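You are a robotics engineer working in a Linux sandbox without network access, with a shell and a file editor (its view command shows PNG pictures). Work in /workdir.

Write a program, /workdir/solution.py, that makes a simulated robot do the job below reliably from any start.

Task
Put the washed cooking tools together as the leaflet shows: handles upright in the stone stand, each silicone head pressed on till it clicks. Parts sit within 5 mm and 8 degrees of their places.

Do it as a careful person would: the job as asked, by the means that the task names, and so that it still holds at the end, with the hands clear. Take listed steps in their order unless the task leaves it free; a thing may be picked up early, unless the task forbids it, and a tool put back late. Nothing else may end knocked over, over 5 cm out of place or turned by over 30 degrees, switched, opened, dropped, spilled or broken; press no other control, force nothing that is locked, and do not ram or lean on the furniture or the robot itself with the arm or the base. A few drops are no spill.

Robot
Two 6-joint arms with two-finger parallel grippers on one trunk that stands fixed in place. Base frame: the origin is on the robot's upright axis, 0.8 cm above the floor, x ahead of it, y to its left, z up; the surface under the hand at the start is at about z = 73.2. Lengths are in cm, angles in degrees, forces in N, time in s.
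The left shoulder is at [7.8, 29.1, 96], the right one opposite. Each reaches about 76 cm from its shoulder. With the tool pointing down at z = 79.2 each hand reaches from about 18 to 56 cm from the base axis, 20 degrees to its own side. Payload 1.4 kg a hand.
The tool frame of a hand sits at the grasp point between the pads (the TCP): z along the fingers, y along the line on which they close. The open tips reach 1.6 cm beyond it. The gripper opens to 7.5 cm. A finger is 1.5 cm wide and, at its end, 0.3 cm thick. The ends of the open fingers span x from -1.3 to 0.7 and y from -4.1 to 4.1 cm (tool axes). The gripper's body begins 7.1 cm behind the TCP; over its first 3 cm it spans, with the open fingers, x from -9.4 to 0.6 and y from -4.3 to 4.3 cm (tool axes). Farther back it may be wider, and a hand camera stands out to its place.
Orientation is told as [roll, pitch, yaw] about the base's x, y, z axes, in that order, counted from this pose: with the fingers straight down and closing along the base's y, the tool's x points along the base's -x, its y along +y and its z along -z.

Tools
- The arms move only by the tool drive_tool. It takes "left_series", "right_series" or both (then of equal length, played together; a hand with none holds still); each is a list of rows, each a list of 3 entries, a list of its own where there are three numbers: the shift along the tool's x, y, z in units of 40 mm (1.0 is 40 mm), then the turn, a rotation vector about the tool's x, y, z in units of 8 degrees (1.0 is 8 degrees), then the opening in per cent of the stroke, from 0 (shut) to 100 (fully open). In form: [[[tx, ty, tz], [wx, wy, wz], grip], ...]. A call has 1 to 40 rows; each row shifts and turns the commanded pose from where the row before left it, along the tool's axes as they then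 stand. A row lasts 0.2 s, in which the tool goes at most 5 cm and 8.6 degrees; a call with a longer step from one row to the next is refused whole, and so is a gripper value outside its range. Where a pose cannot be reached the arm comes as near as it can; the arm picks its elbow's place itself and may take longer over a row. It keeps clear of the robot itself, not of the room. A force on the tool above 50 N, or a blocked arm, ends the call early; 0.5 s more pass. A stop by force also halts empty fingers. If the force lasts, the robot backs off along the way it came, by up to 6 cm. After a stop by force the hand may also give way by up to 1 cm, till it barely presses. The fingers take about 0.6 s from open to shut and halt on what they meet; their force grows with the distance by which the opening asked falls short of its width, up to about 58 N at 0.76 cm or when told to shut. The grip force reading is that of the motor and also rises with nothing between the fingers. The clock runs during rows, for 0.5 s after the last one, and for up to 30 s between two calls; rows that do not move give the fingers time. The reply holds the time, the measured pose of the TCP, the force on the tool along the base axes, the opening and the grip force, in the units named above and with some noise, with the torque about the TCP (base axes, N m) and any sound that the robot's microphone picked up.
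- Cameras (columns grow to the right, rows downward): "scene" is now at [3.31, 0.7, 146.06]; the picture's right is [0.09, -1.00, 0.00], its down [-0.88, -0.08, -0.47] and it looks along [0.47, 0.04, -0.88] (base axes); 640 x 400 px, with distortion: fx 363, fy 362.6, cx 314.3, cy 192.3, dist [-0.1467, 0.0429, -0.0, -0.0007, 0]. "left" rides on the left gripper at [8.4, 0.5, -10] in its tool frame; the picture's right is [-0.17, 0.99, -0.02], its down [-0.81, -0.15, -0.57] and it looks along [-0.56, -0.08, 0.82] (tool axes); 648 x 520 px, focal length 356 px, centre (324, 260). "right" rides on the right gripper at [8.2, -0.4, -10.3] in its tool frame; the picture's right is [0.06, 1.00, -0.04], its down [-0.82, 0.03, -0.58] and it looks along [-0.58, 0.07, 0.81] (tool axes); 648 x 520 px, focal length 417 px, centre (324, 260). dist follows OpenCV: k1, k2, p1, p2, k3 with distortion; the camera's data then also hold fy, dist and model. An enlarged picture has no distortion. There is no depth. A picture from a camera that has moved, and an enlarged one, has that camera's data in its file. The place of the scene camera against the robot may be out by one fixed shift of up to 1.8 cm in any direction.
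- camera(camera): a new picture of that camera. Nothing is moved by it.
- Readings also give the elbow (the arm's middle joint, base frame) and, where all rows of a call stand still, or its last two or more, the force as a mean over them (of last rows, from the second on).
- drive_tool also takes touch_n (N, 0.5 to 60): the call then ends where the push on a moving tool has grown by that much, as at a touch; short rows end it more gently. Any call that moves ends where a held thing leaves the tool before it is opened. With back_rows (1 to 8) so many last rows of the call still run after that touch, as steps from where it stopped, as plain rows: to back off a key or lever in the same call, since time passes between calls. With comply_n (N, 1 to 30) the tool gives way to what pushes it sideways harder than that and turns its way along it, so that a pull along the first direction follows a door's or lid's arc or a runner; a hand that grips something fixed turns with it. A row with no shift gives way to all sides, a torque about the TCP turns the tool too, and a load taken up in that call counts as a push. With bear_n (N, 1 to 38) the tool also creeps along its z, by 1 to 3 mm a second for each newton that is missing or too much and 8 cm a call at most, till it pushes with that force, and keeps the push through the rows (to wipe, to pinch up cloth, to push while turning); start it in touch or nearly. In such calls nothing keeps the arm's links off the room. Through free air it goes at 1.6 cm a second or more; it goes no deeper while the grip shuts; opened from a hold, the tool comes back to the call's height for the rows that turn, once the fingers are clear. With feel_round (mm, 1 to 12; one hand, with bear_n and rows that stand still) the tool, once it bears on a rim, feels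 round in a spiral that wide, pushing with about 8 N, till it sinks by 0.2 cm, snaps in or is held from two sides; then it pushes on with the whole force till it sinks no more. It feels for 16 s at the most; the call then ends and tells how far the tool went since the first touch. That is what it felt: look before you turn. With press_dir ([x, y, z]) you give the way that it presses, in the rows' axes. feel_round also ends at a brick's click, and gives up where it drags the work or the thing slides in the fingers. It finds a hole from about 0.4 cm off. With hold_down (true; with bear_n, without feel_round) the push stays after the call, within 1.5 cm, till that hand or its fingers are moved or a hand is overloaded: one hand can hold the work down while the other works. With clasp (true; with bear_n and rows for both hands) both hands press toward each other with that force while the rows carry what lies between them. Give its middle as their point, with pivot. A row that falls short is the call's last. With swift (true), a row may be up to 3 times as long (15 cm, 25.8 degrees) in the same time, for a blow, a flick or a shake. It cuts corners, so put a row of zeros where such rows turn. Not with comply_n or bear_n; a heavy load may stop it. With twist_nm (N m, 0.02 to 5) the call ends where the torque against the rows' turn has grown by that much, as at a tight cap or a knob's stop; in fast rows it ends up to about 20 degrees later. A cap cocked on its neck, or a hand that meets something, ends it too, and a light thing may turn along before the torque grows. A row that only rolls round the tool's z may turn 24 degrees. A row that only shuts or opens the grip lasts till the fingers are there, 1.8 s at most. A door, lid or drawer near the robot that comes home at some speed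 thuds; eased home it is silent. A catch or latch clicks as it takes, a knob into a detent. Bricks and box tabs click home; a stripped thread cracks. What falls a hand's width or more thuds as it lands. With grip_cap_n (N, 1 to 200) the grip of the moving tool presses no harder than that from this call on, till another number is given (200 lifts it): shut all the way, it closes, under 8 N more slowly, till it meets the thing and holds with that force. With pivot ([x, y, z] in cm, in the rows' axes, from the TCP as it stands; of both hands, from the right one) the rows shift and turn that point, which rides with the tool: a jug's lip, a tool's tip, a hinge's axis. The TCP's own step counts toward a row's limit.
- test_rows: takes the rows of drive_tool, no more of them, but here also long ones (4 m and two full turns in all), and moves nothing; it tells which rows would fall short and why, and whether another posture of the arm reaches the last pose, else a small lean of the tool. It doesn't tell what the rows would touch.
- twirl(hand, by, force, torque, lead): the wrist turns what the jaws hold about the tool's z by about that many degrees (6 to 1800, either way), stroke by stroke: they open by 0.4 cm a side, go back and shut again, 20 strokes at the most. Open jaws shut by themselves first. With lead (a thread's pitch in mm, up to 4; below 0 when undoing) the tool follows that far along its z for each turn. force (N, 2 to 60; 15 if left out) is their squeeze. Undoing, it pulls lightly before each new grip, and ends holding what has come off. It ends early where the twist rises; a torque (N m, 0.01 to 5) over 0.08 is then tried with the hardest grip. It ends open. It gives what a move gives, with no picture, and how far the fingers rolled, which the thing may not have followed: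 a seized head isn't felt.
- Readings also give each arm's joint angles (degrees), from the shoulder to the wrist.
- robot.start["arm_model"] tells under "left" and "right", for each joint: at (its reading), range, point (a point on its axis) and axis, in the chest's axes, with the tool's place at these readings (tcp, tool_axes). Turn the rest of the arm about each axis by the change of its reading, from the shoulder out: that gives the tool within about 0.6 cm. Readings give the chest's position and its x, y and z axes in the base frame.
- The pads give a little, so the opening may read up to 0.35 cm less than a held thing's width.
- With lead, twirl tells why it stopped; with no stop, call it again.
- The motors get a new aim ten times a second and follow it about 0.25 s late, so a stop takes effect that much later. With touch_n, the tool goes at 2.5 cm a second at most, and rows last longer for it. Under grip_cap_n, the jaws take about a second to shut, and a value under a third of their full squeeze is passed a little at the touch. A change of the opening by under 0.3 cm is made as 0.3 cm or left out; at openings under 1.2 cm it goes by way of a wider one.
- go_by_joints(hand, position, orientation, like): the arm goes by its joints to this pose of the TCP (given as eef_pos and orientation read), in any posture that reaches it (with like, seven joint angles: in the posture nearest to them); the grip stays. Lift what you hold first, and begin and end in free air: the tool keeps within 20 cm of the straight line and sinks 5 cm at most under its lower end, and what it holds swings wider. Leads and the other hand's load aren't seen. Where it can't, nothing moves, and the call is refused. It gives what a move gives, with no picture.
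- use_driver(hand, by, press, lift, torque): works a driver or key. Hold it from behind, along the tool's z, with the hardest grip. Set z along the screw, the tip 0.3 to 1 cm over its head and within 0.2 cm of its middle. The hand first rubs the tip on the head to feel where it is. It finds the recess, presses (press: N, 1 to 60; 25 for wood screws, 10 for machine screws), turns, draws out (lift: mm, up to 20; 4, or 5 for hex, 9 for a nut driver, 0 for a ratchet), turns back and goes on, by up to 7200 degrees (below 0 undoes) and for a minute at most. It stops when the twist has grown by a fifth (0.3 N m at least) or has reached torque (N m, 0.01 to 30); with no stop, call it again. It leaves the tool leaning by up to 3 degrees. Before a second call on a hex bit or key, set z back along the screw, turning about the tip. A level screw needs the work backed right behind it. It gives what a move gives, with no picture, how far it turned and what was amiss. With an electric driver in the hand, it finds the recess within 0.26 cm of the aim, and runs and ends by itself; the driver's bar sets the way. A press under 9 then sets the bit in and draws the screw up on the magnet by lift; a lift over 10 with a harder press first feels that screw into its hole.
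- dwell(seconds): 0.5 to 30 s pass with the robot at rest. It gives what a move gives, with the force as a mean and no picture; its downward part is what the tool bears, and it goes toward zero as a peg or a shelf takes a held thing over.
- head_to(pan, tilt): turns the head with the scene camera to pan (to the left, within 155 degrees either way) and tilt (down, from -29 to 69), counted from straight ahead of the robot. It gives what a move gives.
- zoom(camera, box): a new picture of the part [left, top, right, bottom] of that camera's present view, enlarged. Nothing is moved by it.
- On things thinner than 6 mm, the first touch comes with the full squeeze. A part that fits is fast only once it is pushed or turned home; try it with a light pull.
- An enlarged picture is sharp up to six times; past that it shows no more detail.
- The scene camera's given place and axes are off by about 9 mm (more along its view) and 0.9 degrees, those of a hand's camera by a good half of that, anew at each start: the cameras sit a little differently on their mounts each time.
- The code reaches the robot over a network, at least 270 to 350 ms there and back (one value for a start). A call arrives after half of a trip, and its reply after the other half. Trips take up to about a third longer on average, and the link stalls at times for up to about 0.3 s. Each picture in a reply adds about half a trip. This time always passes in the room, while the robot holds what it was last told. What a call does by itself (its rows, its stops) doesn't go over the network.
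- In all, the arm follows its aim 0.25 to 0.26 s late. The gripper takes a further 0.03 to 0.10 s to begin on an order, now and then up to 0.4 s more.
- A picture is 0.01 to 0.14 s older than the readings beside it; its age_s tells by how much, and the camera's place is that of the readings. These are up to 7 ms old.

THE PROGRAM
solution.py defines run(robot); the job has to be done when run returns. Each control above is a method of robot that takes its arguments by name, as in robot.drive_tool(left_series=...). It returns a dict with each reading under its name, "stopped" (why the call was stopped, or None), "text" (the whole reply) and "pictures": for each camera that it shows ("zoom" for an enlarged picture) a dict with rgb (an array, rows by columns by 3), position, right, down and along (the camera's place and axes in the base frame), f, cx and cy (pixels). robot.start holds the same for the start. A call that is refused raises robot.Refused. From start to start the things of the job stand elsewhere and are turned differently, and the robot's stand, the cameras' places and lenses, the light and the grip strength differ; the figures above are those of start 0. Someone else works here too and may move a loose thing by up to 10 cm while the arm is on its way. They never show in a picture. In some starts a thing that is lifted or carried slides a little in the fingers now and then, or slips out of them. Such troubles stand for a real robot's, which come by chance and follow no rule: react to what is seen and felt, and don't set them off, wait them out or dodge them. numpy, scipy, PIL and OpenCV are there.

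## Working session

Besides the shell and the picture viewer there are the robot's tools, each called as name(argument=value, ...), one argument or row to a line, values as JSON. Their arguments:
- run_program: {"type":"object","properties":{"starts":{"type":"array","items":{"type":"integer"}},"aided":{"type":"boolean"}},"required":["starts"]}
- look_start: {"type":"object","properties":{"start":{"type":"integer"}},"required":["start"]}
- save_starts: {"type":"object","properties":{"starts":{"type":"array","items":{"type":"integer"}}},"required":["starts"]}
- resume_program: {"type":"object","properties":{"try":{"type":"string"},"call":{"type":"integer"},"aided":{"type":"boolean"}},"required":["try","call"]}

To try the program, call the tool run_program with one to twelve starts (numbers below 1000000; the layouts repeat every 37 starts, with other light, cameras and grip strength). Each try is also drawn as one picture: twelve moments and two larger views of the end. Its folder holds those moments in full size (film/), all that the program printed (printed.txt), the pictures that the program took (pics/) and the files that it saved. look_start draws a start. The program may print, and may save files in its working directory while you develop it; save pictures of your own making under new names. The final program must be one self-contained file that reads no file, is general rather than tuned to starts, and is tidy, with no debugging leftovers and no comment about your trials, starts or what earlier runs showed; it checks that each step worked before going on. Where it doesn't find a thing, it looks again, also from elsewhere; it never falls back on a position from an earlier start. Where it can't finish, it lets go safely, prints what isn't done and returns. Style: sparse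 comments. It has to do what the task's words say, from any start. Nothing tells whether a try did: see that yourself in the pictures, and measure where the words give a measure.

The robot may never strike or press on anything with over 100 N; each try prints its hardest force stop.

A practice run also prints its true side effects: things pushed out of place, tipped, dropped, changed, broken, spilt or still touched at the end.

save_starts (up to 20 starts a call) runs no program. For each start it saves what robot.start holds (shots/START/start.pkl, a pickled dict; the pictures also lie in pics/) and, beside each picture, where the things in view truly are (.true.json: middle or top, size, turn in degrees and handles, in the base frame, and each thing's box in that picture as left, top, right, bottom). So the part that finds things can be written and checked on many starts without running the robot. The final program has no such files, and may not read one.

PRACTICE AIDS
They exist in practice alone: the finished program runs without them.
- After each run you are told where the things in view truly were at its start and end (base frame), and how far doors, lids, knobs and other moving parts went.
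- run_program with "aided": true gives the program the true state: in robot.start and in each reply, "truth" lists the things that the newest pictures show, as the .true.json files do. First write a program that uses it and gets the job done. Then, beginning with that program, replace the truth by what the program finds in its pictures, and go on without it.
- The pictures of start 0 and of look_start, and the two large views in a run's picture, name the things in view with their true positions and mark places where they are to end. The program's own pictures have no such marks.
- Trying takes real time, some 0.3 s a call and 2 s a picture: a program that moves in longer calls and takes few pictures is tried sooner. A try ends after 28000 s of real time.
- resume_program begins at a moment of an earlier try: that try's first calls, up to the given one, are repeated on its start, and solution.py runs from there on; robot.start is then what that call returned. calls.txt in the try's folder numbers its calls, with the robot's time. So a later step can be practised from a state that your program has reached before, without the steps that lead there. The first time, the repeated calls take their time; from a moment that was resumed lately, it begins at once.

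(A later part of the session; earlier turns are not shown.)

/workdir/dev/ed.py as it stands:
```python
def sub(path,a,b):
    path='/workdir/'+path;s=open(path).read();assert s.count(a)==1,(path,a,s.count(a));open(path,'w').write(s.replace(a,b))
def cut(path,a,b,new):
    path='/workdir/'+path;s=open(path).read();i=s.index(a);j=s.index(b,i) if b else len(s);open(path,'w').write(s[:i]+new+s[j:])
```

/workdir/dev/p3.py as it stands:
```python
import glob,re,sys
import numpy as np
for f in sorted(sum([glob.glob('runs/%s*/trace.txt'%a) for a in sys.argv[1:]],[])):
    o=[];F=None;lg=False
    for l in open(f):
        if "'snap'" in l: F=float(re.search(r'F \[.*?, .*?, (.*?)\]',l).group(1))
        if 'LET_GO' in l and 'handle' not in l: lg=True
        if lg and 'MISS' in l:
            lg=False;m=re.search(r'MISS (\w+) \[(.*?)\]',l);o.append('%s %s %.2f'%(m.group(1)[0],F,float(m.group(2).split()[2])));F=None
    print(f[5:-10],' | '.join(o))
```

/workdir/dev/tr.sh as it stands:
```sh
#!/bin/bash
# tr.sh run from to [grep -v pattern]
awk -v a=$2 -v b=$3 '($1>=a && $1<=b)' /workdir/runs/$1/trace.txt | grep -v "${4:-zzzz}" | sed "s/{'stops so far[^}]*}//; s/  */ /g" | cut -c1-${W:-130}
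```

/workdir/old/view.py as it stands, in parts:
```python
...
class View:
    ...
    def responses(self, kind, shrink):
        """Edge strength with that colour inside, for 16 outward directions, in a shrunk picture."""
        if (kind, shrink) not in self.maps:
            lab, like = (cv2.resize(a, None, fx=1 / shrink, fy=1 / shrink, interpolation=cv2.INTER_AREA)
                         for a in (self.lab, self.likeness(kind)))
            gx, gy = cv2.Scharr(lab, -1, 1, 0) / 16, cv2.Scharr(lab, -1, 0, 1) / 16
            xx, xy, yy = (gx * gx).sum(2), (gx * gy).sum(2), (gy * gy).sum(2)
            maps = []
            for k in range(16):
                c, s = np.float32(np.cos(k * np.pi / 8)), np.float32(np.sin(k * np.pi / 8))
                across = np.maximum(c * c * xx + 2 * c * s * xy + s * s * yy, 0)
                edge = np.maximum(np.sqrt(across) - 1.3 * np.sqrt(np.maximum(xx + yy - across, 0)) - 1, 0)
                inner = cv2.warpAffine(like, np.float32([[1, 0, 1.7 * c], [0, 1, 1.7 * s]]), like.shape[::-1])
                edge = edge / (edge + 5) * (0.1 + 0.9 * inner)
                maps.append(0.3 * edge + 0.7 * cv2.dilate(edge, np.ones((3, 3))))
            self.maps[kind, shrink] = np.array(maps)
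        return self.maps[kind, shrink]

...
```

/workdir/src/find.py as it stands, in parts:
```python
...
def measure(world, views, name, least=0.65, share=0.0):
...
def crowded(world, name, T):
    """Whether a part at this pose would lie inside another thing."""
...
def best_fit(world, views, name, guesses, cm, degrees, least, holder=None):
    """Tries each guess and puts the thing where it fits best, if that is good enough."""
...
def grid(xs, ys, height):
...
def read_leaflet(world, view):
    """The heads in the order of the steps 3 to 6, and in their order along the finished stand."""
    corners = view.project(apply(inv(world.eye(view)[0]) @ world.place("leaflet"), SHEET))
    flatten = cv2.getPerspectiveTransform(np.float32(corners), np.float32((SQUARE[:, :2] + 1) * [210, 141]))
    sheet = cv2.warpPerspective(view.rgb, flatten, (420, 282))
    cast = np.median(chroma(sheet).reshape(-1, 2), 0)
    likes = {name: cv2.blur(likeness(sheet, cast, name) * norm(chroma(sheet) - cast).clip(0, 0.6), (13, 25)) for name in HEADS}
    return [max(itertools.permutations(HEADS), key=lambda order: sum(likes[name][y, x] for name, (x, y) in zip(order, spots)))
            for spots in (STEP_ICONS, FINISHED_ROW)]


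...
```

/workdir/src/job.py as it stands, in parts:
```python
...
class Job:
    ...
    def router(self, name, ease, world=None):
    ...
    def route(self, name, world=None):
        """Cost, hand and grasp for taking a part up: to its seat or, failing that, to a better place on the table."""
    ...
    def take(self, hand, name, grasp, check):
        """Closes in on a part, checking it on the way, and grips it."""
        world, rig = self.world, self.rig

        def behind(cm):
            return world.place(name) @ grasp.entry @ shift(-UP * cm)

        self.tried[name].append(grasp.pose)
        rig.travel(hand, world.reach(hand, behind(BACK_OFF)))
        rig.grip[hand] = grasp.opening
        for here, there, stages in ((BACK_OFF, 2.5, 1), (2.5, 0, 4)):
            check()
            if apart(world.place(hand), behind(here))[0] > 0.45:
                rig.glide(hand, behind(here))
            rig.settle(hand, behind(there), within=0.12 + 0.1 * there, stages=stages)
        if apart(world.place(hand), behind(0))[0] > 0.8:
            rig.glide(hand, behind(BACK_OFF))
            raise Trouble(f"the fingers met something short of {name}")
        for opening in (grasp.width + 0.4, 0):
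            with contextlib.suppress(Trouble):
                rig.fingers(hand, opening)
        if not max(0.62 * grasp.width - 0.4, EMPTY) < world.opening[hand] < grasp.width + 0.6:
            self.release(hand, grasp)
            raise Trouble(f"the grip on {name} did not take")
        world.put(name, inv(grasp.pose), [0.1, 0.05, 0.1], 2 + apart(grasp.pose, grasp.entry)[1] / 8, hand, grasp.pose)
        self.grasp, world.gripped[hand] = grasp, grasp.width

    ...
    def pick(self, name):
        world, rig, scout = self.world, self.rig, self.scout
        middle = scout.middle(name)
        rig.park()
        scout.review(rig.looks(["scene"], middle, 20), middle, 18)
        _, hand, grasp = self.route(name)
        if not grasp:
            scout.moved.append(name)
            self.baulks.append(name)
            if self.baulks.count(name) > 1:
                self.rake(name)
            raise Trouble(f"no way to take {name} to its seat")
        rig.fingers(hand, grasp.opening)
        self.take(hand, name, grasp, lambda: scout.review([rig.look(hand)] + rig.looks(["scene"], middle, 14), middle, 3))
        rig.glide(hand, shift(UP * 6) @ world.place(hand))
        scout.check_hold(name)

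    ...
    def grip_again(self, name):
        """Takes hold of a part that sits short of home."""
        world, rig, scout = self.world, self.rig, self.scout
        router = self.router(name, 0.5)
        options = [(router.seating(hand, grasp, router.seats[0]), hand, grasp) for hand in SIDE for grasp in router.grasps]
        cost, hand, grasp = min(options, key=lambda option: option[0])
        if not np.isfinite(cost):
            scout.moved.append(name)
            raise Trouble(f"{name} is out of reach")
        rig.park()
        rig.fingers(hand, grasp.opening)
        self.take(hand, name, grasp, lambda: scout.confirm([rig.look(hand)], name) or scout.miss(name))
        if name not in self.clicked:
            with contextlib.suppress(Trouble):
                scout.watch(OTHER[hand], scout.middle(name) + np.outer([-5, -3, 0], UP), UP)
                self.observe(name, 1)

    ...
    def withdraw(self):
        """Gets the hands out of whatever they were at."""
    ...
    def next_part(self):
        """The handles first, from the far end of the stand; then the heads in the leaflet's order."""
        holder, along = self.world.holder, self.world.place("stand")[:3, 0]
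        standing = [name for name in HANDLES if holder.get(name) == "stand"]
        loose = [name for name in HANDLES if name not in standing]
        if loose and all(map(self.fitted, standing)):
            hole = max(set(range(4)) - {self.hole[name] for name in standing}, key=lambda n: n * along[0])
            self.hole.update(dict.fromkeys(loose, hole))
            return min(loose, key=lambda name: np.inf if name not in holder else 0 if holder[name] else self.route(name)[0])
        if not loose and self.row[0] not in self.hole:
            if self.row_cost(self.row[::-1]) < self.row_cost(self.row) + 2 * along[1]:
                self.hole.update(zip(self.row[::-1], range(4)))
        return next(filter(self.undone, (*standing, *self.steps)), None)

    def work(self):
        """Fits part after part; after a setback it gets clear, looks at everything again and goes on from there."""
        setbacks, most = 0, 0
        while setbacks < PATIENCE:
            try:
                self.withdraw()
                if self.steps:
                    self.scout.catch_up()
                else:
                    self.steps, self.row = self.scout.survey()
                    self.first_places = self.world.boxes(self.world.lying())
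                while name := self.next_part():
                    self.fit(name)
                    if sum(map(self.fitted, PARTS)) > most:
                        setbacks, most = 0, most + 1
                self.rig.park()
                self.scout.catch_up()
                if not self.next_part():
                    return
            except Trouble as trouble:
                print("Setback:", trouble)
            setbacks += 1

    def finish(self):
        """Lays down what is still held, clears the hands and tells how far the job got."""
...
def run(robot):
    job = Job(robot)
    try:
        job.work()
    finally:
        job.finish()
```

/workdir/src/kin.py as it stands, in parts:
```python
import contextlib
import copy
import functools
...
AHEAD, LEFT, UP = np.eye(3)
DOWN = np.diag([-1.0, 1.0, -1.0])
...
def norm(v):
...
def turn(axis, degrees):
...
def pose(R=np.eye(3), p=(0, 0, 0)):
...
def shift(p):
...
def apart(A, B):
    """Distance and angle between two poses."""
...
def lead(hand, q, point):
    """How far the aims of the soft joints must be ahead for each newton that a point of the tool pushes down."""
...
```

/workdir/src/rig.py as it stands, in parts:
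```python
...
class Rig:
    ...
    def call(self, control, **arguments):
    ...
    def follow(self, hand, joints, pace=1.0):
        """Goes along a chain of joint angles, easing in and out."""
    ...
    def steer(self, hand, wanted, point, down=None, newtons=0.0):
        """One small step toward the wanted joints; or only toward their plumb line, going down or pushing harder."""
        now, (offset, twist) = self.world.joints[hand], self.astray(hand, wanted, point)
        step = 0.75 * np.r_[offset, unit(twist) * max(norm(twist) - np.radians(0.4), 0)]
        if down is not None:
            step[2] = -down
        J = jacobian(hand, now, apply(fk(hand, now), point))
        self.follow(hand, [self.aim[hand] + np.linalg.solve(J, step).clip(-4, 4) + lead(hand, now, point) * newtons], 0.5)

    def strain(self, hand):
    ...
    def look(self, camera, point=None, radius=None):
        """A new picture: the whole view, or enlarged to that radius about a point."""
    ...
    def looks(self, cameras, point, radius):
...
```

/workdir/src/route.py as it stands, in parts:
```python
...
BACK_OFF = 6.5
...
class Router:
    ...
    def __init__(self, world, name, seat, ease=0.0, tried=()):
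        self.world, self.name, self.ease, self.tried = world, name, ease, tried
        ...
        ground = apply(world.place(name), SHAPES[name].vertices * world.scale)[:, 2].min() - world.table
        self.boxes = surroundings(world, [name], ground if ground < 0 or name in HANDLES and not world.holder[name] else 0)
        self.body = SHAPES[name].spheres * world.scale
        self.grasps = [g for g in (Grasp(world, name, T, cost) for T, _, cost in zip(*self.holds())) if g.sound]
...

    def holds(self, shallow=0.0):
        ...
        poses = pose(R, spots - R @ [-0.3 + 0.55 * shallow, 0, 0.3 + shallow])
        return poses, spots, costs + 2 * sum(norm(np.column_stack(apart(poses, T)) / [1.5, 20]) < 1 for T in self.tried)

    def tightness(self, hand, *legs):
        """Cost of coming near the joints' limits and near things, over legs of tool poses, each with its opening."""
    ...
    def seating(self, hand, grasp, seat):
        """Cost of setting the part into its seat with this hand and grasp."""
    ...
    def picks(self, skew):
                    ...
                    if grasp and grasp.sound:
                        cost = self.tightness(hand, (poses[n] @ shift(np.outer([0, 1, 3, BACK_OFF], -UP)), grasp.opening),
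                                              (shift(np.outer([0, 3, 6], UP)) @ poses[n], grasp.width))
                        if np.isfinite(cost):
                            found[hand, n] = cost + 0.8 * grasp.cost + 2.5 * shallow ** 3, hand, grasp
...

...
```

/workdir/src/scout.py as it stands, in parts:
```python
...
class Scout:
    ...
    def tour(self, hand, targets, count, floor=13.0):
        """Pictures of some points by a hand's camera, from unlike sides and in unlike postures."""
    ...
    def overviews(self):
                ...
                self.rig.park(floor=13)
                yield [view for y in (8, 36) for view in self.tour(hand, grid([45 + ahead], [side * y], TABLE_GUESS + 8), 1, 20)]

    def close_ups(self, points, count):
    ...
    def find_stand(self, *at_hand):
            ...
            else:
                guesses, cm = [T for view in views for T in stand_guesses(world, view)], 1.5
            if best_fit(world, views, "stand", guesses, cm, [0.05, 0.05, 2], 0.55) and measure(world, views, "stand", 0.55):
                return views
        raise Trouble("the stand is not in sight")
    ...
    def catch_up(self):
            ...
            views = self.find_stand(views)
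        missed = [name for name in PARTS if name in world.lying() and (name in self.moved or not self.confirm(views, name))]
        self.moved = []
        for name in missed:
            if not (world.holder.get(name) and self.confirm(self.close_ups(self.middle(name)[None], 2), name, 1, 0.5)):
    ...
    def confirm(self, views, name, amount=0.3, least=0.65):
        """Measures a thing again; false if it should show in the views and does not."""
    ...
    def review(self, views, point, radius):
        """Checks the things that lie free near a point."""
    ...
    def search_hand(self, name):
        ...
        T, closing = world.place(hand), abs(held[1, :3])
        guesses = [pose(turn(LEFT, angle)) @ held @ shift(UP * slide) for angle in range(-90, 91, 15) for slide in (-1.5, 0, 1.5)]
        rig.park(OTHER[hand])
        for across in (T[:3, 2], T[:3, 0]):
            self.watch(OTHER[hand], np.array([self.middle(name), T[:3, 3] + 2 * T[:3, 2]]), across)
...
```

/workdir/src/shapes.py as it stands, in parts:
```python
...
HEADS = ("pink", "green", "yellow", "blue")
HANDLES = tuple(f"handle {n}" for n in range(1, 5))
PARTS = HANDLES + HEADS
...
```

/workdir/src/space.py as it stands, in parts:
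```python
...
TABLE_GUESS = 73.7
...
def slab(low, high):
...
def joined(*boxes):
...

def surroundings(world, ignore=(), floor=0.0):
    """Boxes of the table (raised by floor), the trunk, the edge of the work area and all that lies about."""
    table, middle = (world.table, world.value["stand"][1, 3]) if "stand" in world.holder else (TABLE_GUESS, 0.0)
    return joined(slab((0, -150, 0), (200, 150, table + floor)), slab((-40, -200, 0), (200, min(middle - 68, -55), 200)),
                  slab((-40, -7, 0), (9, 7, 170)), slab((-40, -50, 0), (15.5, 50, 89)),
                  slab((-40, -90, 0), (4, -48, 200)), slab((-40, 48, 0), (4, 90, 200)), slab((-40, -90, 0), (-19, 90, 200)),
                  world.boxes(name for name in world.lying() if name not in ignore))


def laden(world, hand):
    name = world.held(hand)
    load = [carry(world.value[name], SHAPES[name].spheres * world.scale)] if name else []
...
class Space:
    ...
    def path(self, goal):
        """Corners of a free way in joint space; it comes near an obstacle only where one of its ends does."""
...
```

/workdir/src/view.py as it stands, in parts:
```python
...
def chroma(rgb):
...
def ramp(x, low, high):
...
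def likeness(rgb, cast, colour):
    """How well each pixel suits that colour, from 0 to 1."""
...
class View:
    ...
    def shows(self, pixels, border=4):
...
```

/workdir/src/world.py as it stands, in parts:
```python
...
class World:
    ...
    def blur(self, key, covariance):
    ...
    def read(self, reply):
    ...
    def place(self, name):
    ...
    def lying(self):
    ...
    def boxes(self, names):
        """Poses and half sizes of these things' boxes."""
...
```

```bash
cd /workdir && for r in 47 20 22 25; do echo "== $r"; grep "TROUBLE\|TAKE .* [pgyb]\|PUT_DOWN\|GRIP_AG" runs/025_start$r/trace.txt | sed 's/  */ /g' | cut -c1-90; done; python dev/p3.py 025; grep -l "leant" runs/02[45]*/trace.txt
```

```text
== 47
 200 341 TROUBLE not where it was: yellow
 365 604 TAKE right pink w6.0/30d
 434 712 TAKE right green to5.8/45u
 497 805 TAKE right yellow w4.7/120d
 515 834 TAKE left yellow w0.9/60u
 519 838 TROUBLE the left arm does not reach
 527 858 TAKE left yellow w0.9/105d
 540 885 TROUBLE the fingers met something short of yellow
 548 896 TAKE left yellow w0.9/105d
 571 932 TAKE right yellow w6.0/30d
 644 1038 TAKE right blue w4.6/60d
== 20
 345 527 TAKE right pink t5.7/30d
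 414 614 TAKE right green t7.7/45d
 495 717 TAKE right yellow w5.3/75d
 516 749 TAKE left yellow w0.8/90d
 588 849 TAKE right blue w6.9/90u
 607 873 PUT_DOWN blue
 621 895 TROUBLE blue could not be brought to its seat as it was held
 640 926 TAKE right blue w0.9/60u
 661 955 TAKE left blue w6.4/60d
== 22
 368 545 TAKE right pink t6.7/30d
 447 645 TAKE right green t7.7/45d
 520 739 TAKE right yellow w6.2/105d
 539 766 TAKE left yellow w0.8/75d
 609 862 TROUBLE yellow is not home yet
 613 862 GRIP_AGAIN yellow
 616 876 TAKE left yellow w4.7/45d
 659 937 TAKE right blue w0.8/75u
 677 963 TAKE left blue w6.4/30d
== 25
 351 558 TAKE right pink t5.7/45d
 420 651 TAKE right green t7.7/45d
 496 750 TAKE right yellow w1.0/90d
 514 775 TROUBLE stopped in row 6 (right hand): the held thing left the tool
 534 822 TAKE right yellow w1.6/75d
 560 860 TROUBLE yellow has slid in the fingers
 568 876 TAKE left yellow w6.0/45d
 641 976 TAKE right blue w1.0/90d
025_start20 p 16.3 -0.00 | g 22.1 -0.07 | y 21.8 0.01 | b 15.0 0.04
025_start21 p 17.1 0.04 | g 18.7 0.07 | y 17.5 0.03 | b 15.7 0.06
025_start22 p 16.9 0.08 | g 19.8 0.05 | y None 0.15 | y 19.8 0.09 | b 18.4 0.08
025_start23 p 6.8 -0.03 | g 4.8 -0.00 | y 6.9 -0.01 | b 9.7 -0.01
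025_start24 p 19.2 0.00 | g 19.2 0.24 | y 21.4 -0.07 | b 21.2 0.15
025_start25 p 10.0 0.02 | g 10.0 0.06 | y 16.8 0.17 | b 23.5 0.03
025_start26 p 11.0 -0.03 | g 10.8 -0.00 | y 11.7 -0.02 | b 14.5 0.02
025_start47 p 8.1 0.03 | g 10.2 -0.04 | y 6.9 -0.01 | b 15.2 0.11
```

```bash
cd /workdir && W=140 dev/tr.sh 025_start47 196 201 "LEAN\|AT \|fit [sbhgp]"; echo; W=140 dev/tr.sh 025_start47 513 541 "LEAN\|AT \|fit [sbhgp]"; echo; W=140 dev/tr.sh 025_start22 598 609 "LEAN\|AT \|fit [sbhgp]"; echo;  W=140 dev/tr.sh 025_start20 602 608 "LEAN\|AT \|fit [shgp]"; grep -c "" runs/025_start47/trace.txt
```

```text
 196 336 fit yellow s23:0.62 S18
 197 339 . l 2 [ 31.1 42. 100.1] lag [-0.24 0.01 0.14 0.07 -0.19 -0.04] F [3.5, 1.3, 1.7] g 3.45 
 197 339 TAKE left handle 4 w3.4/90d
 198 341 . l 9 [39.8 35.1 85. ] lag [ 0.11 0.57 -0.49 -0.22 0.28 -0.38] F [-0.6, 0.0, 1.4] g 3.45 
 200 341 fit yellow l77:0.45 s36:0.57 S33
 200 341 fit yellow l74:0.58 s50:0.51 S18
 200 341 fit yellow l76:0.48 s46:0.46 S18
 200 341 TROUBLE not where it was: yellow
 200 341 WITHDRAW
 200 341 CATCH_UP

 513 824 fit yellow r134:0.85 s78:0.94 S33
 513 824 HOLD [ 0.11 -0.09 0.39] [-0.6 3. 1.6]
 513 824 PASS_ON yellow
 514 833 . r 28 [ 51.3 0.6 109.1] lag [ 0.14 -0.08 0.2 -0.82 -0.35 -0.01] F [1.4, 0.5, -1.1] g 3.21 GAP 5.5 3.8@27 3.8 
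 515 834 . l 2 [ 30.9 42. 100. ] lag [ 0.14 0.19 -0.06 -0.05 0.23 0.32] F [2.3, 0.7, 1.3] g 4.4 
 515 834 TAKE left yellow w0.9/60u
 516 838 . l 17 [ 50.6 6.1 113.4] lag [ 0.19 0.53 -0.8 0.36 -0.57 -0.08] F [3.4, 1.6, 1.6] g 4.4 GAP 5.8 3.1@16 3.1 
 519 838 fit yellow r138:0.90 s94:0.45 l164:0.58 S54
 519 838 fit yellow r137:0.95 l157:0.68 S26
 519 838 fit yellow r137:0.93 s94:0.40 l156:0.70 S38
 519 838 fit yellow r135:0.96 l160:0.62 S19
 519 838 fit yellow r140:0.93 s95:0.44 l155:0.69 S31
 519 838 fit yellow r133:0.97 l159:0.56 S16
 519 838 HOLD [ 0.47 -0.03 0.49] [ 0.6 8.4 -0.9]
 519 838 TROUBLE the left arm does not reach
 519 838 WITHDRAW
 520 842 . r 2 [ 51.3 0.6 109.1] lag [ 0.13 -0.13 0.26 -0.8 -0.26 -0.04] F [2.0, -0.4, -1.3] g 3.21 
 520 842 CATCH_UP
 524 842 PASS_ON yellow
 525 850 . l 17 [ 31.1 42. 100.1] lag [ 0.02 -0.21 0.5 -0.3 0.07 -0.36] F [-0.8, -0.8, -1.6] g 4.4 GAP 3.7 3.7@0 5.8 
 526 856 . r 29 [ 35.6 9.6 108.5] lag [ 0.2 -0.39 0.85 -0.78 0.44 0.5 ] F [2.5, 0.2, 0.4] g 3.21 GAP 3.8 3.6@28 3.6 
 527 858 . l 2 [ 31.1 42. 100.1] lag [ 0.02 -0.21 0.5 -0.3 0.07 -0.36] F [0.9, -0.4, -0.6] g 4.4 
 527 858 TAKE left yellow w0.9/105d
 528 862 . l 15 [ 25.3 16.7 111.9] lag [ 0.39 0.22 0.7 -2.48 -0.23 1.49] F [-1.6, -4.3, -3.2] g 4.4 GAP 5.8 4.4@13 4.6 
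 531 862 fit yellow r142:0.96 s129:0.46 l156:0.60 S13
 531 862 fit yellow r141:0.96 l160:0.58 S6
 531 862 fit yellow r134:0.98 s114:0.95 l143:0.98 S13
 531 862 HOLD [0.06 0.01 0.05] [ 0.4 -0.5 -0.5]
 532 868 . l 17 [ 26.7 17.1 111.2] lag [ 0.32 0.14 0.33 -0.94 -0.48 0.42] F [-2.8, -1.8, -2.4] g 4.4 GAP 4.7 4.6@15 4.6 
 533 873 . l 23 [ 27.3 13.1 111.6] lag [ 0.3 0.01 1.11 -3.1 0.16 2.11] F [-0.1, 1.2, 0.9] g 4.4 GAP 4.6 1.1@22 1.1 
 534 875 . l 3 [ 27.3 13.2 111.6] lag [ 0.27 0.07 -0.03 0.12 0.07 -0.26] F [1.9, -0.2, -0.4] g 4.4 
 537 875 fit yellow r146:0.96 s114:0.95 l151:0.96 S4
 537 875 HOLD [0.06 0.02 0.04] [ 0.4 -0.5 -0.4]
 538 878 . l 4 [ 27.3 12.7 111.7] lag [ 0.35 -0.02 1.06 -2.88 0.53 1.96] F [0.5, 1.5, 1.2] g 4.4 
 539 880 . l 3 [ 27.3 12.8 111.8] lag [ 0.22 0.33 -0.2 0.52 0. -0.44] F [2.1, 0.6, 0.2] g 4.4 
 540 885 . l 20 [ 26.7 17. 111.2] lag [ 0.08 0.82 -0.56 1.37 -0.39 -1.81] F [-1.2, -1.1, -2.6] g 4.4 GAP 1.3 1.3@0 4.6 
 540 885 TROUBLE the fingers met something short of yellow
 540 885 WITHDRAW
 541 886 . r 2 [ 35.6 9.6 108.5] lag [ 0.19 -0.38 0.83 -0.78 0.43 0.5 ] F [2.3, 0.3, 0.2] g 3.19 
 541 886 CATCH_UP

 598 849 . l 2 [44. 17.2 92.9] lag [ 0.11 1.11 0.98 14.19 -0.28 0.18] F [0.9, 0.3, 12.7] g 2.78 
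 599 850 . l 2 [43.9 17.2 92.4] lag [ 0.1 1.02 0.84 15.08 -0.39 0.2 ] F [-0.3, 0.0, 13.8] g 2.61 
 600 851 . l 2 [44. 17.1 92.3] lag [-0.17 1.07 0.95 16.28 -0.63 0.26] F [-0.4, 0.4, 18.8] g 2.61 
 601 852 . l 2 [44.2 17.2 92.2] lag [ 0.12 0.92 1.13 17.8 -0.47 0.26] F [-1.5, -0.3, 17.4] g 2.61 
 602 854 . l 2 [44. 17. 92.1] lag [-0.2 1.07 1.22 18.91 -0.69 -0. ] F [0.8, 0.3, 16.7] g 2.61 
 603 855 . l 2 [43.8 17.2 91.8] lag [-0.17 1.33 1.07 19.58 -0.76 -0.06] F [-0.9, -1.0, 18.1] g 2.61 
 604 858 . l 13 [44.4 17. 92.9] lag [-0.04 -0.01 0.2 0.76 -0.08 -0.21] F [0.7, -0.1, -0.6] g 2.61 GAP 1.7 -1.1@12 -1.1 
 604 858 STAND_UP yellow
 604 858 LET_GO yellow
 605 860 . l 2 [44.4 17. 92.8] lag [-0.14 -0.24 0.18 0.79 -0.27 -0.24] F [1.2, 0.0, -0.9] g 4.7 
 606 862 . l 7 [40.2 17.9 94.1] lag [-0.1 -0.29 0.11 0.55 0.02 0.35] F [4.4, -0.8, -1.7] g 4.7 
 609 862 fit yellow l144:1.00 s90:0.99 r147:0.98 S9
 609 862 MISS yellow [-0. -0. 0.15] [-0.4 0.4 0.6] doubt 0.036
 609 862 TROUBLE yellow is not home yet
 609 862 WITHDRAW
 609 862 CATCH_UP

 602 868 . r 1 [ 38.4 -31.3 76.5] lag [ 0. 0. 0. 0.02 -0. -0.01] F [-3.8, -1.8, 5.2] g 5.29 
 603 869 . r 2 [ 38.2 -31.2 76.4] lag [-0.09 0.08 -0.29 0.15 -0.07 0.03] F [-0.3, -1.3, 1.1] g 4.19 
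 604 871 . r 2 [ 38.3 -31.3 76.4] lag [-0.08 -0.03 -0.19 0.14 -0.06 0.04] F [0.5, -1.5, -0.9] g 3.51 
 604 871 GRIP width 3.77 read 3.51 force 54
 605 873 . r 7 [ 38. -31.1 82.2] lag [-0.12 -0.03 -0.78 0.71 -0.04 -0.12] F [0.7, 0.1, -2.7] g 3.51 
 607 873 fit blue r132:0.86 s39:0.77 S14
 607 873 HOLD [-0.24 -0.09 -0.01] [-5.1 -1.4 -2.1]
 607 873 PASS_ON blue
 607 873 PUT_DOWN blue
 608 879 . r 9 [ 33.3 -40.6 82.6] lag [ 0.09 -0.02 -0.31 0.32 0.36 -0.13] F [-2.9, 1.4, 0.3] g 3.5 
1014
```

```bash
cd /workdir && cat src/view.py; sed -n 140,290p src/world.py; cat dev/build.py
```

```text
from shapes import *

# ---- Pictures ----

# Hue span (degrees) and least strength of each colour, in log(R/G), log(G/B).
HUES = {"pink": (-50, 26, 0.22), "green": (110, 178, 0.14), "yellow": (54, 96, 0.22),
        "blue": (186, 245, 0.14), "handle": (15, 80, 0.1)}


def camera_pose(picture):
    u, _, v = np.linalg.svd(np.column_stack([picture["right"], picture["down"], picture["along"]]))
    return pose(u @ v, picture["position"])


def chroma(rgb):
    log = np.log(rgb + 6.0)
    return log[..., :2] - log[..., 1:]


def ramp(x, low, high):
    return np.clip((x - low) / (high - low), 0.0, 1.0)


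def sample(image, points):
    return cv2.remap(image, np.asarray(points, np.float32), None, cv2.INTER_LINEAR, borderMode=cv2.BORDER_REPLICATE)


def likeness(rgb, cast, colour):
    """How well each pixel suits that colour, from 0 to 1."""
    c, light = chroma(rgb) - np.float32(cast), rgb.mean(-1)
    strength = np.hypot(c[..., 0], c[..., 1])
    if colour is None:
        return np.ones_like(light)
    if colour == "grey":
        return ramp(strength, 0.45, 0.25) * ramp(light, 15, 45)
    low, high, least = HUES[colour]
    off = abs((np.degrees(np.arctan2(c[..., 1], c[..., 0])) - (low + high) / 2 + 180) % 360 - 180)
    like = ramp(off - (high - low) / 2, 10, 0) * ramp(strength * (1 + 1.5 * ramp(light, 150, 230)), least / 2, least)
    return np.maximum(like, ramp(light, 200, 230)) * ramp(light, 20, 55) if colour == "handle" else like


class View:
    """A picture free of distortion, with its camera's data and the arms' readings."""

    def __init__(self, picture, camera, world):
        self.camera, self.nominal, self.f = camera, camera_pose(picture), picture["f"]
        self.centre = np.array([picture["cx"], picture["cy"]]) - 0.5
        self.joints, self.opening, self.cast = dict(world.joints), dict(world.opening), world.cast[camera]
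        rgb = np.ascontiguousarray(picture["rgb"][..., :3])
        if "dist" in picture:
            K = np.array([[self.f, 0, self.centre[0]], [0, self.f, self.centre[1]], [0, 0, 1]])
            rgb = cv2.undistort(rgb, K, np.array(picture["dist"], float))
        self.rgb = cv2.GaussianBlur(rgb.astype(np.float32), (0, 0), 0.8)
        self.size = np.array(rgb.shape[1::-1])
        self.lab = cv2.cvtColor((self.rgb / 255.0) ** 0.8, cv2.COLOR_RGB2Lab) * np.float32([0.6, 1.0, 1.0])

    def project(self, points):
        return points[..., :2] / np.maximum(points[..., 2:], 0.5) * self.f + self.centre

    def rays(self, pixels):
        return np.insert((np.asarray(pixels) - self.centre) / self.f, 2, 1.0, axis=-1)

    def shows(self, pixels, border=4):
        return ((pixels > border) & (pixels < self.size - 1 - border)).all(-1)

    def edges(self, colour, pixels, normals, reach):
        """Offset along each normal to the likeliest edge, and how clear that edge is."""
        steps = np.arange(-2 * int(reach) - 8, 2 * int(reach) + 9) / 2
        lines = pixels[:, None] + steps[:, None] * normals[:, None]
        along = (normals[:, ::-1] * [1, -1])[:, None]
        profile, rgb = (sum(sample(image, lines + k * along) for k in (-2, 0, 2)) / 3 for image in (self.lab, self.rgb))
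        slope, steps, like = norm(profile[:, 8:-4] - profile[:, 4:-8]), steps[6:-6], likeness(rgb, self.cast, colour)
        score = slope / (slope + 6) * np.exp(-0.5 * (steps / reach) ** 2)
        score *= (0.15 + 0.85 * like[:, :-12]) * (1 - 0.35 * like[:, 12:])
        peak = (slope[:, 1:-1] >= slope[:, :-2]) & (slope[:, 1:-1] >= slope[:, 2:])
        i, j = np.arange(len(pixels)), (score[:, 1:-1] * peak).argmax(1) + 1
        a, b, c = slope[i, j - 1], slope[i, j], slope[i, j + 1]
        offset = steps[j] + 0.25 * np.clip((c - a) / np.maximum(2 * b - a - c, 1e-6), -1, 1)
        return offset, ramp(b, 1.5, 6.0) * peak[i, j - 1] * (0.3 + 0.7 * like[i, j])


class EdgeMaps:
    """Edge strength with a colour on the inside, for 16 outward directions, in a shrunk picture."""

    def __init__(self, view, colour, shrink):
        lab, rgb = (cv2.resize(image, None, fx=1 / shrink, fy=1 / shrink, interpolation=cv2.INTER_AREA)
                    for image in (view.lab, view.rgb))
        gx, gy = cv2.Scharr(lab, -1, 1, 0) / 16, cv2.Scharr(lab, -1, 0, 1) / 16
        xx, xy, yy = (np.einsum("ijk,ijk->ij", a, b) for a, b in ((gx, gx), (gx, gy), (gy, gy)))
        self.shrink, self.like, self.maps = shrink, likeness(rgb, view.cast, colour), []
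        for angle in np.arange(16, dtype=np.float32) * np.float32(np.pi / 8):
            c, s = np.cos(angle), np.sin(angle)
            across = np.maximum(c * c * xx + 2 * c * s * xy + s * s * yy, 0)
            edge = np.maximum(np.sqrt(across) - 1.3 * np.sqrt(np.maximum(xx + yy - across, 0)) - 1, 0)
            inner = cv2.warpAffine(self.like, np.float32([[1, 0, 1.7 * c], [0, 1, 1.7 * s]]), xx.shape[::-1])
            edge = edge / (edge + 5) * (0.1 + 0.9 * inner)
            self.maps.append(0.3 * edge + 0.7 * cv2.dilate(edge, np.ones((3, 3))))

    def slide(self, pixels, normals, reach):
        """Scores of an outline for all shifts within reach, and those shifts."""
        r = int(np.ceil(reach / self.shrink))
        cells = np.round((pixels + 0.5) / self.shrink - 0.5).astype(int)
        ways = np.round(np.arctan2(normals[:, 1], normals[:, 0]) * 8 / np.pi).astype(int) % 16
        total = np.zeros((2 * r + 1, 2 * r + 1), np.float32)
        for (x, y), way in zip(cells.tolist(), ways.tolist()):
            x0, y0 = max(x - r, 0), max(y - r, 0)
            patch = self.maps[way][y0:max(y + r + 1, 0), x0:max(x + r + 1, 0)]
            total[y0 - y + r:y0 - y + r + patch.shape[0], x0 - x + r:x0 - x + r + patch.shape[1]] += patch
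        steps = np.arange(-r, r + 1) * self.shrink
        return total.ravel() / max(len(cells), 1), np.stack(np.meshgrid(steps, steps), -1).reshape(-1, 2)


def thin_out(normals, count):
    """Indices of some outline points; those that face a rare way are favoured."""
    if not len(normals):
        return np.zeros(0, int)
    run = np.cumsum((normals @ normals[::4].T > 0.85).sum(1).clip(1) ** -0.5)
    return np.unique(np.searchsorted(run, (np.arange(count) + 0.5) / count * run[-1]))
        return gripper_spheres(self.opening[hand] if opening is None else opening, self.value[hand, "eye"][:3, 3])

    def reach(self, hand, T):
        """Joint readings at which the tool truly has these poses, but for sag and slack."""
        return ik(hand, shift(-self.value[hand, "base"]) @ T) - self.value[hand, "offset"]

    def spheres(self, hand, q, on_tool):
        points, _, T = links(hand, q + self.value[hand, "offset"])
        centres = LINK_SHARES @ points
        arm = np.concatenate([centres, np.broadcast_to(LINK_RADII, centres.shape[:-1] + (1,))], -1)
        return np.concatenate([arm, carry(T, on_tool)], -2) + np.append(self.value[hand, "base"], 0)

    def boxes(self, names):
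        """Poses and half sizes of these things' boxes."""
        poses, halves = [np.zeros((0, 4, 4))], [np.zeros((0, 3))]
        for name in names:
            boxes = SHAPES[name].boxes * self.size(SHAPES[name])
            poses.append(self.place(name) @ shift(boxes[:, 0]))
            halves.append(boxes[:, 1])
        return np.concatenate(poses), np.concatenate(halves)


def hidden(lens, points, spheres, boxes):
    """Which points a sphere or box hides from the lens."""
    rays, centres = points - lens, spheres[:, :3] - lens
    along, lengths = rays @ centres.T, dot(rays, rays)[:, None]
    t = np.clip(along / lengths, 0, 1)
    behind = (dot(centres, centres) - 2 * t * along + t * t * lengths < (spheres[:, 3] + 0.25) ** 2).any(1)
    back, halves = inv(boxes[0]), boxes[1][:, None] + 0.08
    origin = apply(back, lens[None])
    way = apply(back, points) - origin + 1e-9
    near, far = (-np.sign(way) * halves - origin) / way, (np.sign(way) * halves - origin) / way
    return behind | (near.max(2).clip(0) < far.min(2).clip(None, 1)).any(0)


class Sight:
    """A thing's outline in one view, as it depends on seven corrections: shift, turn and size."""

    def __init__(self, world, view, name):
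        self.view, self.shape = view, world.shape(name, view)
        (self.lens, lens_J), (T, J) = world.eye(view), world.frame(name, view)
        self.M, self.size = inv(self.lens) @ T, world.size(self.shape)
        self.B = np.vstack([adjoint(inv(T)) @ (J - lens_J), np.eye(1, len(world.P)) * self.shape.scaled])
        self.noise = block_diag(spread(0.02, 0.15), (0.01 if isinstance(self.shape, Part) else 0.003) ** 2)
        if view.camera in SIDE and norm(view.joints[view.camera] - world.joints[view.camera]) >= 2:
            A = adjoint(inv(T)) @ jacobian(view.camera, view.joints[view.camera])
            self.noise[:6, :6] += A @ SLACK @ A.T
        self.spheres = np.vstack([world.spheres(hand, view.joints[hand], world.gripper(hand, view.opening[hand])[
            2 * len(FINGER_SPHERES) * (hand == name):-5 if hand == view.camera else None]) for hand in SIDE])
        self.boxes = world.boxes(thing for thing in world.holder if thing not in (name, "board", "leaflet"))
        self.trace(np.zeros(7))

    def trace(self, d):
        M, size = self.M @ nudge(d), self.size + d[6]
        points, normals = self.shape.contour(self.view, M @ np.diag([size, size, size, 1]))
        few = thin_out(normals, min(170, len(normals) // 2))
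        keep = few[~hidden(self.lens[:3, 3], apply(self.lens @ M, points[few] * size), self.spheres, self.boxes)]
        self.points, self.normals, self.at, self.whole = points[keep], normals[keep], d.copy(), len(few)
        arms = self.points @ M[:3, :3].T
        seen = arms * size + M[:3, 3]
        moves = np.concatenate([np.broadcast_to(self.M[:3, :3].T, (len(keep), 3, 3)),
                                np.cross(M[:3, :3].T, arms[:, None] * size), arms[:, None]], 1)
        self.pixels, self.zoom = self.view.project(seen), self.view.f / seen[:, 2]
        self.D = (moves[..., :2] - moves[..., 2:] * (seen[:, :2] / seen[:, 2:])[:, None]) * self.zoom[:, None, None]
        self.A = dot(self.D, self.normals[:, None])

    def sweep(self, C):
        """Coarse search over the outline's shift and its likeliest change of form; gives offsets and their grain."""
        mean = self.D.mean(0)
        root = np.linalg.cholesky(C)
        form = np.einsum("nkc,kj->ncj", self.D - mean, root).reshape(-1, 7)
        _, sizes, modes = np.linalg.svd(form / np.sqrt(len(self.D)), full_matrices=False)
        mode = root @ modes[0]
        rest = mean.T @ (C - np.outer(mode, mode)) @ mean + np.eye(2)
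        reach = min(3.5 * np.sqrt(np.linalg.eigvalsh(rest)[1]), 250)
        shrink = int(np.clip(max(reach / 30, min(sizes[1], self.zoom.mean() / 4)), 2, 8))
        maps, few, best = EdgeMaps(self.view, self.shape.colour, shrink), slice(None, None, len(self.D) // 70 + 1), []
        count = int(min(3 * sizes[0] / shrink, 8))
        for amount in np.arange(-count, count + 1) * 3 / max(count, 1):
            moved = np.einsum("nkc,k->nc", self.D, mode * amount)
            scores, shifts = maps.slide((self.pixels + moved)[few], self.normals[few], reach)
            scores = scores - 0.006 * (amount ** 2 + dot(shifts @ inv(rest), shifts))
            best.append((scores.max(), dot(moved + shifts[scores.argmax()], self.normals)))
        return max(best, key=lambda found: found[0])[1], shrink


class Fit:
    """The pose of one thing that best suits its outlines in some views."""

    def __init__(self, world, views, name, rounds=5):
        self.world, self.quality, self.qualities, self.surprise = world, 0.0, [], 0.0
        sights = [Sight(world, view, name) for view in views]
        self.sights = [s for s in sights if len(s.points) >= 20]
        self.count = sum(len(s.points) for s in self.sights)
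        self.share = self.count / (1 + sum(s.whole for s in sights))
        if not self.sights:
            return
        self.B = np.vstack([s.B for s in self.sights])
        self.S = self.B @ world.P @ self.B.T + block_diag(*[s.noise for s in self.sights])
        self.slots = [slice(7 * i, 7 * i + 7) for i in range(len(self.sights))]
        self.d, self.C = np.zeros(len(self.S)), self.S
        grains = [self.locate(s, at) for s, at in zip(self.sights, self.slots)]
        for n in range(rounds):
            self.refine([3 * grain * 0.6 ** n for grain in grains])
        self.surprise, self.gain = self.d @ inv(self.S) @ self.d, world.P @ self.B.T @ inv(self.S)
        self.quality = np.average(self.qualities, weights=[len(s.points) + 1 for s in self.sights])

    def locate(self, s, at):
        if self.d[at].any():
            s.trace(self.d[at])
        if len(s.points) < 10 or dot(s.A @ self.C[at, at], s.A).max() < 6:
            return 2
        offsets, grain = s.sweep(self.C[at, at])
        H, g, weight = np.zeros_like(self.S), np.zeros(len(self.S)), 10 / len(offsets) / grain ** 2
        H[at, at], g[at] = weight * s.A.T @ s.A, weight * s.A.T @ offsets
        self.C = inv(inv(self.C) + H)
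        self.d = self.d + self.C @ g
        return grain

    def refine(self, reaches):
        found, self.qualities = [], [0.0] * len(self.sights)
        for n, (s, at, reach) in enumerate(zip(self.sights, self.slots, reaches)):
            s.trace(self.d[at])
            if len(s.points) >= 10:
                sigma = np.hypot(0.5, 0.025 * s.zoom)
                offsets, clear = s.view.edges(s.shape.colour, s.pixels, s.normals, max(reach, 3.5 * sigma.mean(), 3))
                found.append((n, s, at, offsets + s.A @ s.at, clear, sigma, np.maximum(sigma, reach / 5)))
        for _ in range(3):
            H, g = inv(self.S), np.zeros(len(self.S))
            for n, s, at, target, clear, sigma, width in found:
                miss = target - s.A @ self.d[at]
                weights = clear / (1 + (miss / width / 3) ** 2) ** 2 / width ** 2 * min(1, 40 / len(miss))
                H[at, at] += s.A.T @ (s.A * weights[:, None])
                g[at] += s.A.T @ (weights * target)
                s.good = ramp(clear, 0.1, 0.5) * ramp(abs(miss) / sigma, 3.5, 2)
                self.qualities[n] = s.good.mean()
            self.C = inv(H)
            self.d = self.C @ g

    def accept(self):
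        P = self.world.P - self.gain @ (self.S - self.C) @ self.gain.T
        self.world.P = (P + P.T) / 2
        self.world.correct(self.gain @ self.d)
"""Builds the single file: python dev/build.py [out]"""
import re,sys
parts=[]
for n in 'kin shapes view world space rig find route scout job'.split():
    s=open(f'/workdir/src/{n}.py').read()
    s=re.sub(r'^from \w+ import \*\n+','',s)
    s=s.replace('    def note(self, name):\n        pass\n\n','');s=re.sub(r' *self\.note\(name\)\n','',s)
    parts.append(s.strip('\n'))
open(sys.argv[1] if len(sys.argv)>1 else '/workdir/solution.py','w').write('\n\n\n'.join(parts)+'\n')
```

```bash
cd /workdir && awk 'length>120{print FILENAME":"FNR": "length}' src/*.py | tr '\n' ';'; python -m pyflakes --version; python -m pycodestyle --version
```

```text
src/find.py:127: 127;src/find.py:128: 126;src/find.py:149: 122;src/job.py:107: 122;src/job.py:261: 123;src/job.py:332: 124;src/rig.py:46: 130;src/rig.py:108: 122;src/route.py:62: 123;src/route.py:161: 122;src/scout.py:46: 129;src/scout.py:63: 124;src/scout.py:118: 124;src/scout.py:196: 130;src/space.py:45: 121;src/space.py:47: 124;
python3.13: No module named pyflakes
python3.13: No module named pycodestyle
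```

```bash
cd /workdir && python - <<'EOF'
import sys;sys.path[:0]=['dev']
from ed import *
sub('src/kin.py','import contextlib\n','''"""Stands four handles in the stone stand and presses a silicone head onto each, as the leaflet shows.

Things are found by fitting their outlines to the pictures, and the same fits calibrate the arms and cameras.
Each part is picked up, handed over if need be, lined up under the other hand's camera, pressed home and measured.
"""
import contextlib
''')
sub('src/find.py','''    likes = {name: cv2.blur(likeness(sheet, cast, name) * norm(chroma(sheet) - cast).clip(0, 0.6), (13, 25)) for name in HEADS}
    return [max(itertools.permutations(HEADS), key=lambda order: sum(likes[name][y, x] for name, (x, y) in zip(order, spots)))
''','''    strength, orders = norm(chroma(sheet) - cast).clip(0, 0.6), list(itertools.permutations(HEADS))
    likes = {name: cv2.blur(likeness(sheet, cast, name) * strength, (13, 25)) for name in HEADS}
    return [max(orders, key=lambda order: sum(likes[name][y, x] for name, (x, y) in zip(order, spots)))
''')
sub('src/find.py','''    for name in names:
        free = [entry for entry in sorted(found, key=lambda entry: -entry[0])[:600] if not crowded(world, name, entry[1])]
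''','''    found.sort(key=lambda entry: -entry[0])
    for name in names:
        free = [(score, T) for score, T in found[:600] if not crowded(world, name, T)]
''')
sub('src/job.py','''        self.take(hand, name, grasp, lambda: scout.review([rig.look(hand)] + rig.looks(["scene"], middle, 14), middle, 3))
''','''        self.take(hand, name, grasp,
                  lambda: scout.review([rig.look(hand)] + rig.looks(["scene"], middle, 14), middle, 3))
''')
sub('src/job.py','''        options = [(router.seating(hand, grasp, router.seats[0]), hand, grasp) for hand in SIDE for grasp in router.grasps]
''','''        options = [(router.seating(hand, grasp, router.seats[0]), hand, grasp)
                   for hand in SIDE for grasp in router.grasps]
''')
sub('src/job.py','''            return min(loose, key=lambda name: np.inf if name not in holder else 0 if holder[name] else self.route(name)[0])
''','''            seen = [name for name in loose if name in holder]
            return min(seen, key=lambda name: 0 if holder[name] else self.route(name)[0], default=loose[0])
''')
sub('src/job.py','''            except Trouble as trouble:
                print("Setback:", trouble)''','''            except Exception as trouble:
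                print("Setback:", trouble)''')
sub('src/job.py','''            with contextlib.suppress(Trouble):
                self.withdraw()''','''            with contextlib.suppress(Exception):
                self.withdraw()''')
sub('src/job.py','''    try:
        job.work()
    finally:
        job.finish()''','''    job.work()
    job.finish()''')
sub('src/rig.py','''        with contextlib.suppress(Trouble):
            self.reply = self.call("go_by_joints", hand=hand, position=T[:3, 3].tolist(), like=self.reply[hand + "_joint angles"],
                                   orientation=Rotation.from_matrix(T[:3, :3] @ DOWN).as_euler("xyz", True).tolist())
''','''        angles = Rotation.from_matrix(T[:3, :3] @ DOWN).as_euler("xyz", degrees=True)
        with contextlib.suppress(Trouble):
            self.reply = self.call("go_by_joints", hand=hand, position=T[:3, 3].tolist(), orientation=angles.tolist(),
                                   like=self.reply[hand + "_joint angles"])
''')
sub('src/rig.py','''        self.follow(hand, [self.aim[hand] + np.linalg.solve(J, step).clip(-4, 4) + lead(hand, now, point) * newtons], 0.5)
''','''        change = np.linalg.solve(J, step).clip(-4, 4) + lead(hand, now, point) * newtons
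        self.follow(hand, [self.aim[hand] + change], 0.5)
''')
sub('src/route.py','''        return poses, spots, costs + 2 * sum(norm(np.column_stack(apart(poses, T)) / [1.5, 20]) < 1 for T in self.tried)
''','''        tries = sum(norm(np.column_stack(apart(poses, T)) / [1.5, 20]) < 1 for T in self.tried)
        return poses, spots, costs + 2 * tries
''')
sub('src/route.py','''        self.boxes = surroundings(world, [name], ground if ground < 0 or name in HANDLES and not world.holder[name] else 0)
''','''        floor = ground if name in HANDLES and not world.holder[name] else min(ground, 0)
        self.boxes = surroundings(world, [name], floor)
''')
sub('src/route.py','''                        cost = self.tightness(hand, (poses[n] @ shift(np.outer([0, 1, 3, BACK_OFF], -UP)), grasp.opening),
                                              (shift(np.outer([0, 3, 6], UP)) @ poses[n], grasp.width))
''','''                        coming = poses[n] @ shift(np.outer([0, 1, 3, BACK_OFF], -UP))
                        lifting = shift(np.outer([0, 3, 6], UP)) @ poses[n]
                        cost = self.tightness(hand, (coming, grasp.opening), (lifting, grasp.width))
''')
sub('src/scout.py','''                yield [view for y in (8, 36) for view in self.tour(hand, grid([45 + ahead], [side * y], TABLE_GUESS + 8), 1, 20)]
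''','''                places = grid([45 + ahead], [8 * side, 36 * side], TABLE_GUESS + 8)
                yield [view for place in places for view in self.tour(hand, place[None], 1, 20)]
''')
sub('src/scout.py','''            if best_fit(world, views, "stand", guesses, cm, [0.05, 0.05, 2], 0.55) and measure(world, views, "stand", 0.55):
''','''            found = best_fit(world, views, "stand", guesses, cm, [0.05, 0.05, 2], 0.55)
            if found and measure(world, views, "stand", 0.55):
''')
sub('src/scout.py','''        missed = [name for name in PARTS if name in world.lying() and (name in self.moved or not self.confirm(views, name))]
''','''        missed = [name for name in PARTS
                  if name in world.lying() and (name in self.moved or not self.confirm(views, name))]
''')
sub('src/scout.py','''        guesses = [pose(turn(LEFT, angle)) @ held @ shift(UP * slide) for angle in range(-90, 91, 15) for slide in (-1.5, 0, 1.5)]
''','''        guesses = [pose(turn(LEFT, angle)) @ held @ shift(UP * slide)
                   for angle in range(-90, 91, 15) for slide in (-1.5, 0, 1.5)]
''')
cut('src/space.py','def surroundings(','def laden(','''def surroundings(world, ignore=(), floor=0.0):
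    """Boxes of the table (raised by floor), the edges of the work area, the robot's body and all that lies about."""
    table, middle = (world.table, world.value["stand"][1, 3]) if "stand" in world.holder else (TABLE_GUESS, 0.0)
    return joined(slab((0, -150, 0), (200, 150, table + floor)),
                  slab((-40, -200, 0), (200, min(middle - 68, -55), 200)), slab((-40, -90, 0), (-19, 90, 200)),
                  slab((-40, -90, 0), (4, -48, 200)), slab((-40, 48, 0), (4, 90, 200)),
                  slab((-40, -7, 0), (9, 7, 170)), slab((-40, -50, 0), (15.5, 50, 89)),
                  world.boxes(name for name in world.lying() if name not in ignore))


''')
sub('src/world.py','''                s.good = ramp(clear, 0.1, 0.5) * ramp(abs(miss) / sigma, 3.5, 2)
                self.qualities[n] = s.good.mean()
''','''                s.agreement = ramp(clear, 0.1, 0.5) * ramp(abs(miss) / sigma, 3.5, 2)
                self.qualities[n] = s.agreement.mean()
''')
sub('src/view.py','self.shrink, self.like, self.maps = shrink, likeness(rgb, view.cast, colour), []','self.shrink, self.maps, like = shrink, [], likeness(rgb, view.cast, colour)')
sub('src/view.py','cv2.warpAffine(self.like,','cv2.warpAffine(like,')
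EOF
sed -i "s/\.good/.agreement/g; s/'good'/'agreement'/g" dev/dbg.py
grep -n "\.like\b" src/*.py; python dev/build.py; awk 'length>120{print FNR": "length}' solution.py; wc solution.py; python - <<'EOF'
import ast,re,collections
s=open('/workdir/solution.py').read();t=ast.parse(s)
c=collections.Counter(re.findall(r'[A-Za-z_]\w*',s))
for n in ast.walk(t):
    if isinstance(n,(ast.FunctionDef,ast.ClassDef)) and c[n.name]<2: print('unused def',n.name)
    if isinstance(n,ast.FunctionDef):
        st={x.id for x in ast.walk(n) if isinstance(x,ast.Name) and isinstance(x.ctx,ast.Store)}|{a.arg for a in n.args.args}
        ld={x.id for x in ast.walk(n) if isinstance(x,ast.Name) and isinstance(x.ctx,ast.Load)}
        if st-ld-{'_','self'}: print(n.name,st-ld-{'_','self'})
top=collections.Counter()
for n in t.body:
    if isinstance(n,ast.Assign):
        for x in ast.walk(n):
            if isinstance(x,ast.Name) and isinstance(x.ctx,ast.Store) and x.id.isupper():
                top[x.id]+=1
                if c[x.id]<2: print('unused const',x.id)
    elif hasattr(n,'name'): top[n.name]+=1
print([k for k,v in top.items() if v>1])
exec(compile(s,'s','exec'),{})
EOF
grep -n "#" solution.py; grep -n -i "open(\|pickle\|trial\|start [0-9]" solution.py
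```

```text
  2027  12505 102523 solution.py
grip_again {'world'}
[]
17:# ---- Geometry and the arms' kinematics (cm, degrees) ----
166:# ---- Shapes of the things and of the gripper, at nominal size ----
168:# Cross-sections: height, width, thickness, squareness.
188:# A finger's sections: z, front x, back x, inner y, outer y at the front and at the back.
328:# ---- Pictures ----
330:# Hue span (degrees) and least strength of each colour, in log(R/G), log(G/B).
446:# ---- What is known: one Kalman filter over the robot's errors and the things' poses ----
728:# ---- Keeping clear ----
896:# ---- Moving the arms and taking pictures ----
1061:# ---- Finding things ----
1064:# Places on the leaflet's face, in mm from its top left corner.
1230:# ---- Choosing grasps and hand-overs ----
1235:# Where a part may be held: closing axis, distance from its axis, height from its lower end, cost.
1243:# Degrees by which the hand may come askew to a lying part, about its length and about the vertical.
1444:# ---- Keeping track of things ----
1655:# ---- The job ----
1101:    trial, tried = copy.deepcopy(world), []
1103:        trial.put(name, guess, cm, degrees, holder)
1104:        fit = Fit(trial, views, name)
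1107:            tried.append((score, guess @ nudge(fit.gain[trial.index[name]] @ fit.d)))
1591:            trial = copy.deepcopy(self.world.P)
1597:            self.world.P = trial
1965:        trial, total = copy.deepcopy(self.world), 0.0
1968:            if name in trial.holder:
1969:                total += self.route(name, trial)[0]
1970:                trial.put(name, self.seat(name), 0.1, 0.1)
```

```bash
cd /workdir && export OMP_NUM_THREADS=1; python - <<'EOF'
import sys;sys.path[:0]=['dev']
from ed import *
sub('src/job.py','''        """Takes hold of a part that sits short of home."""
        world, rig, scout = self.world, self.rig, self.scout
        router = self.router(name, 0.5)
''','''        """Takes hold of a part that leans or sits short of home."""
        rig, scout, router = self.rig, self.scout, self.router(name, 0.5)
''')
sub('src/scout.py','trial = copy.deepcopy(self.world.P)','before = self.world.P.copy()')
sub('src/scout.py','self.world.P = trial','self.world.P = before')
EOF
CUR=1 python dev/rp.py 025_start25 727 | tail -4; tail -2 view/rp_025_start25/trace.txt | cut -c1-100; python dev/build.py old/sol026.py; dev/snap.sh 026
```

```text
calls 514 pics 197 robot 773.7 real 57 cpu 58
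 514   774       . r 12 [38.2 -7.2 87.2] lag [0. 0. 0. 0. 0. 0.] F [-0.8, 0.4, -0.6] g 0.0 GAP 1.6 1
 514   774 END diverged at 514: go_by_joints ['hand', 'position', 'orientation', 'like'] vs go_by_jo
```

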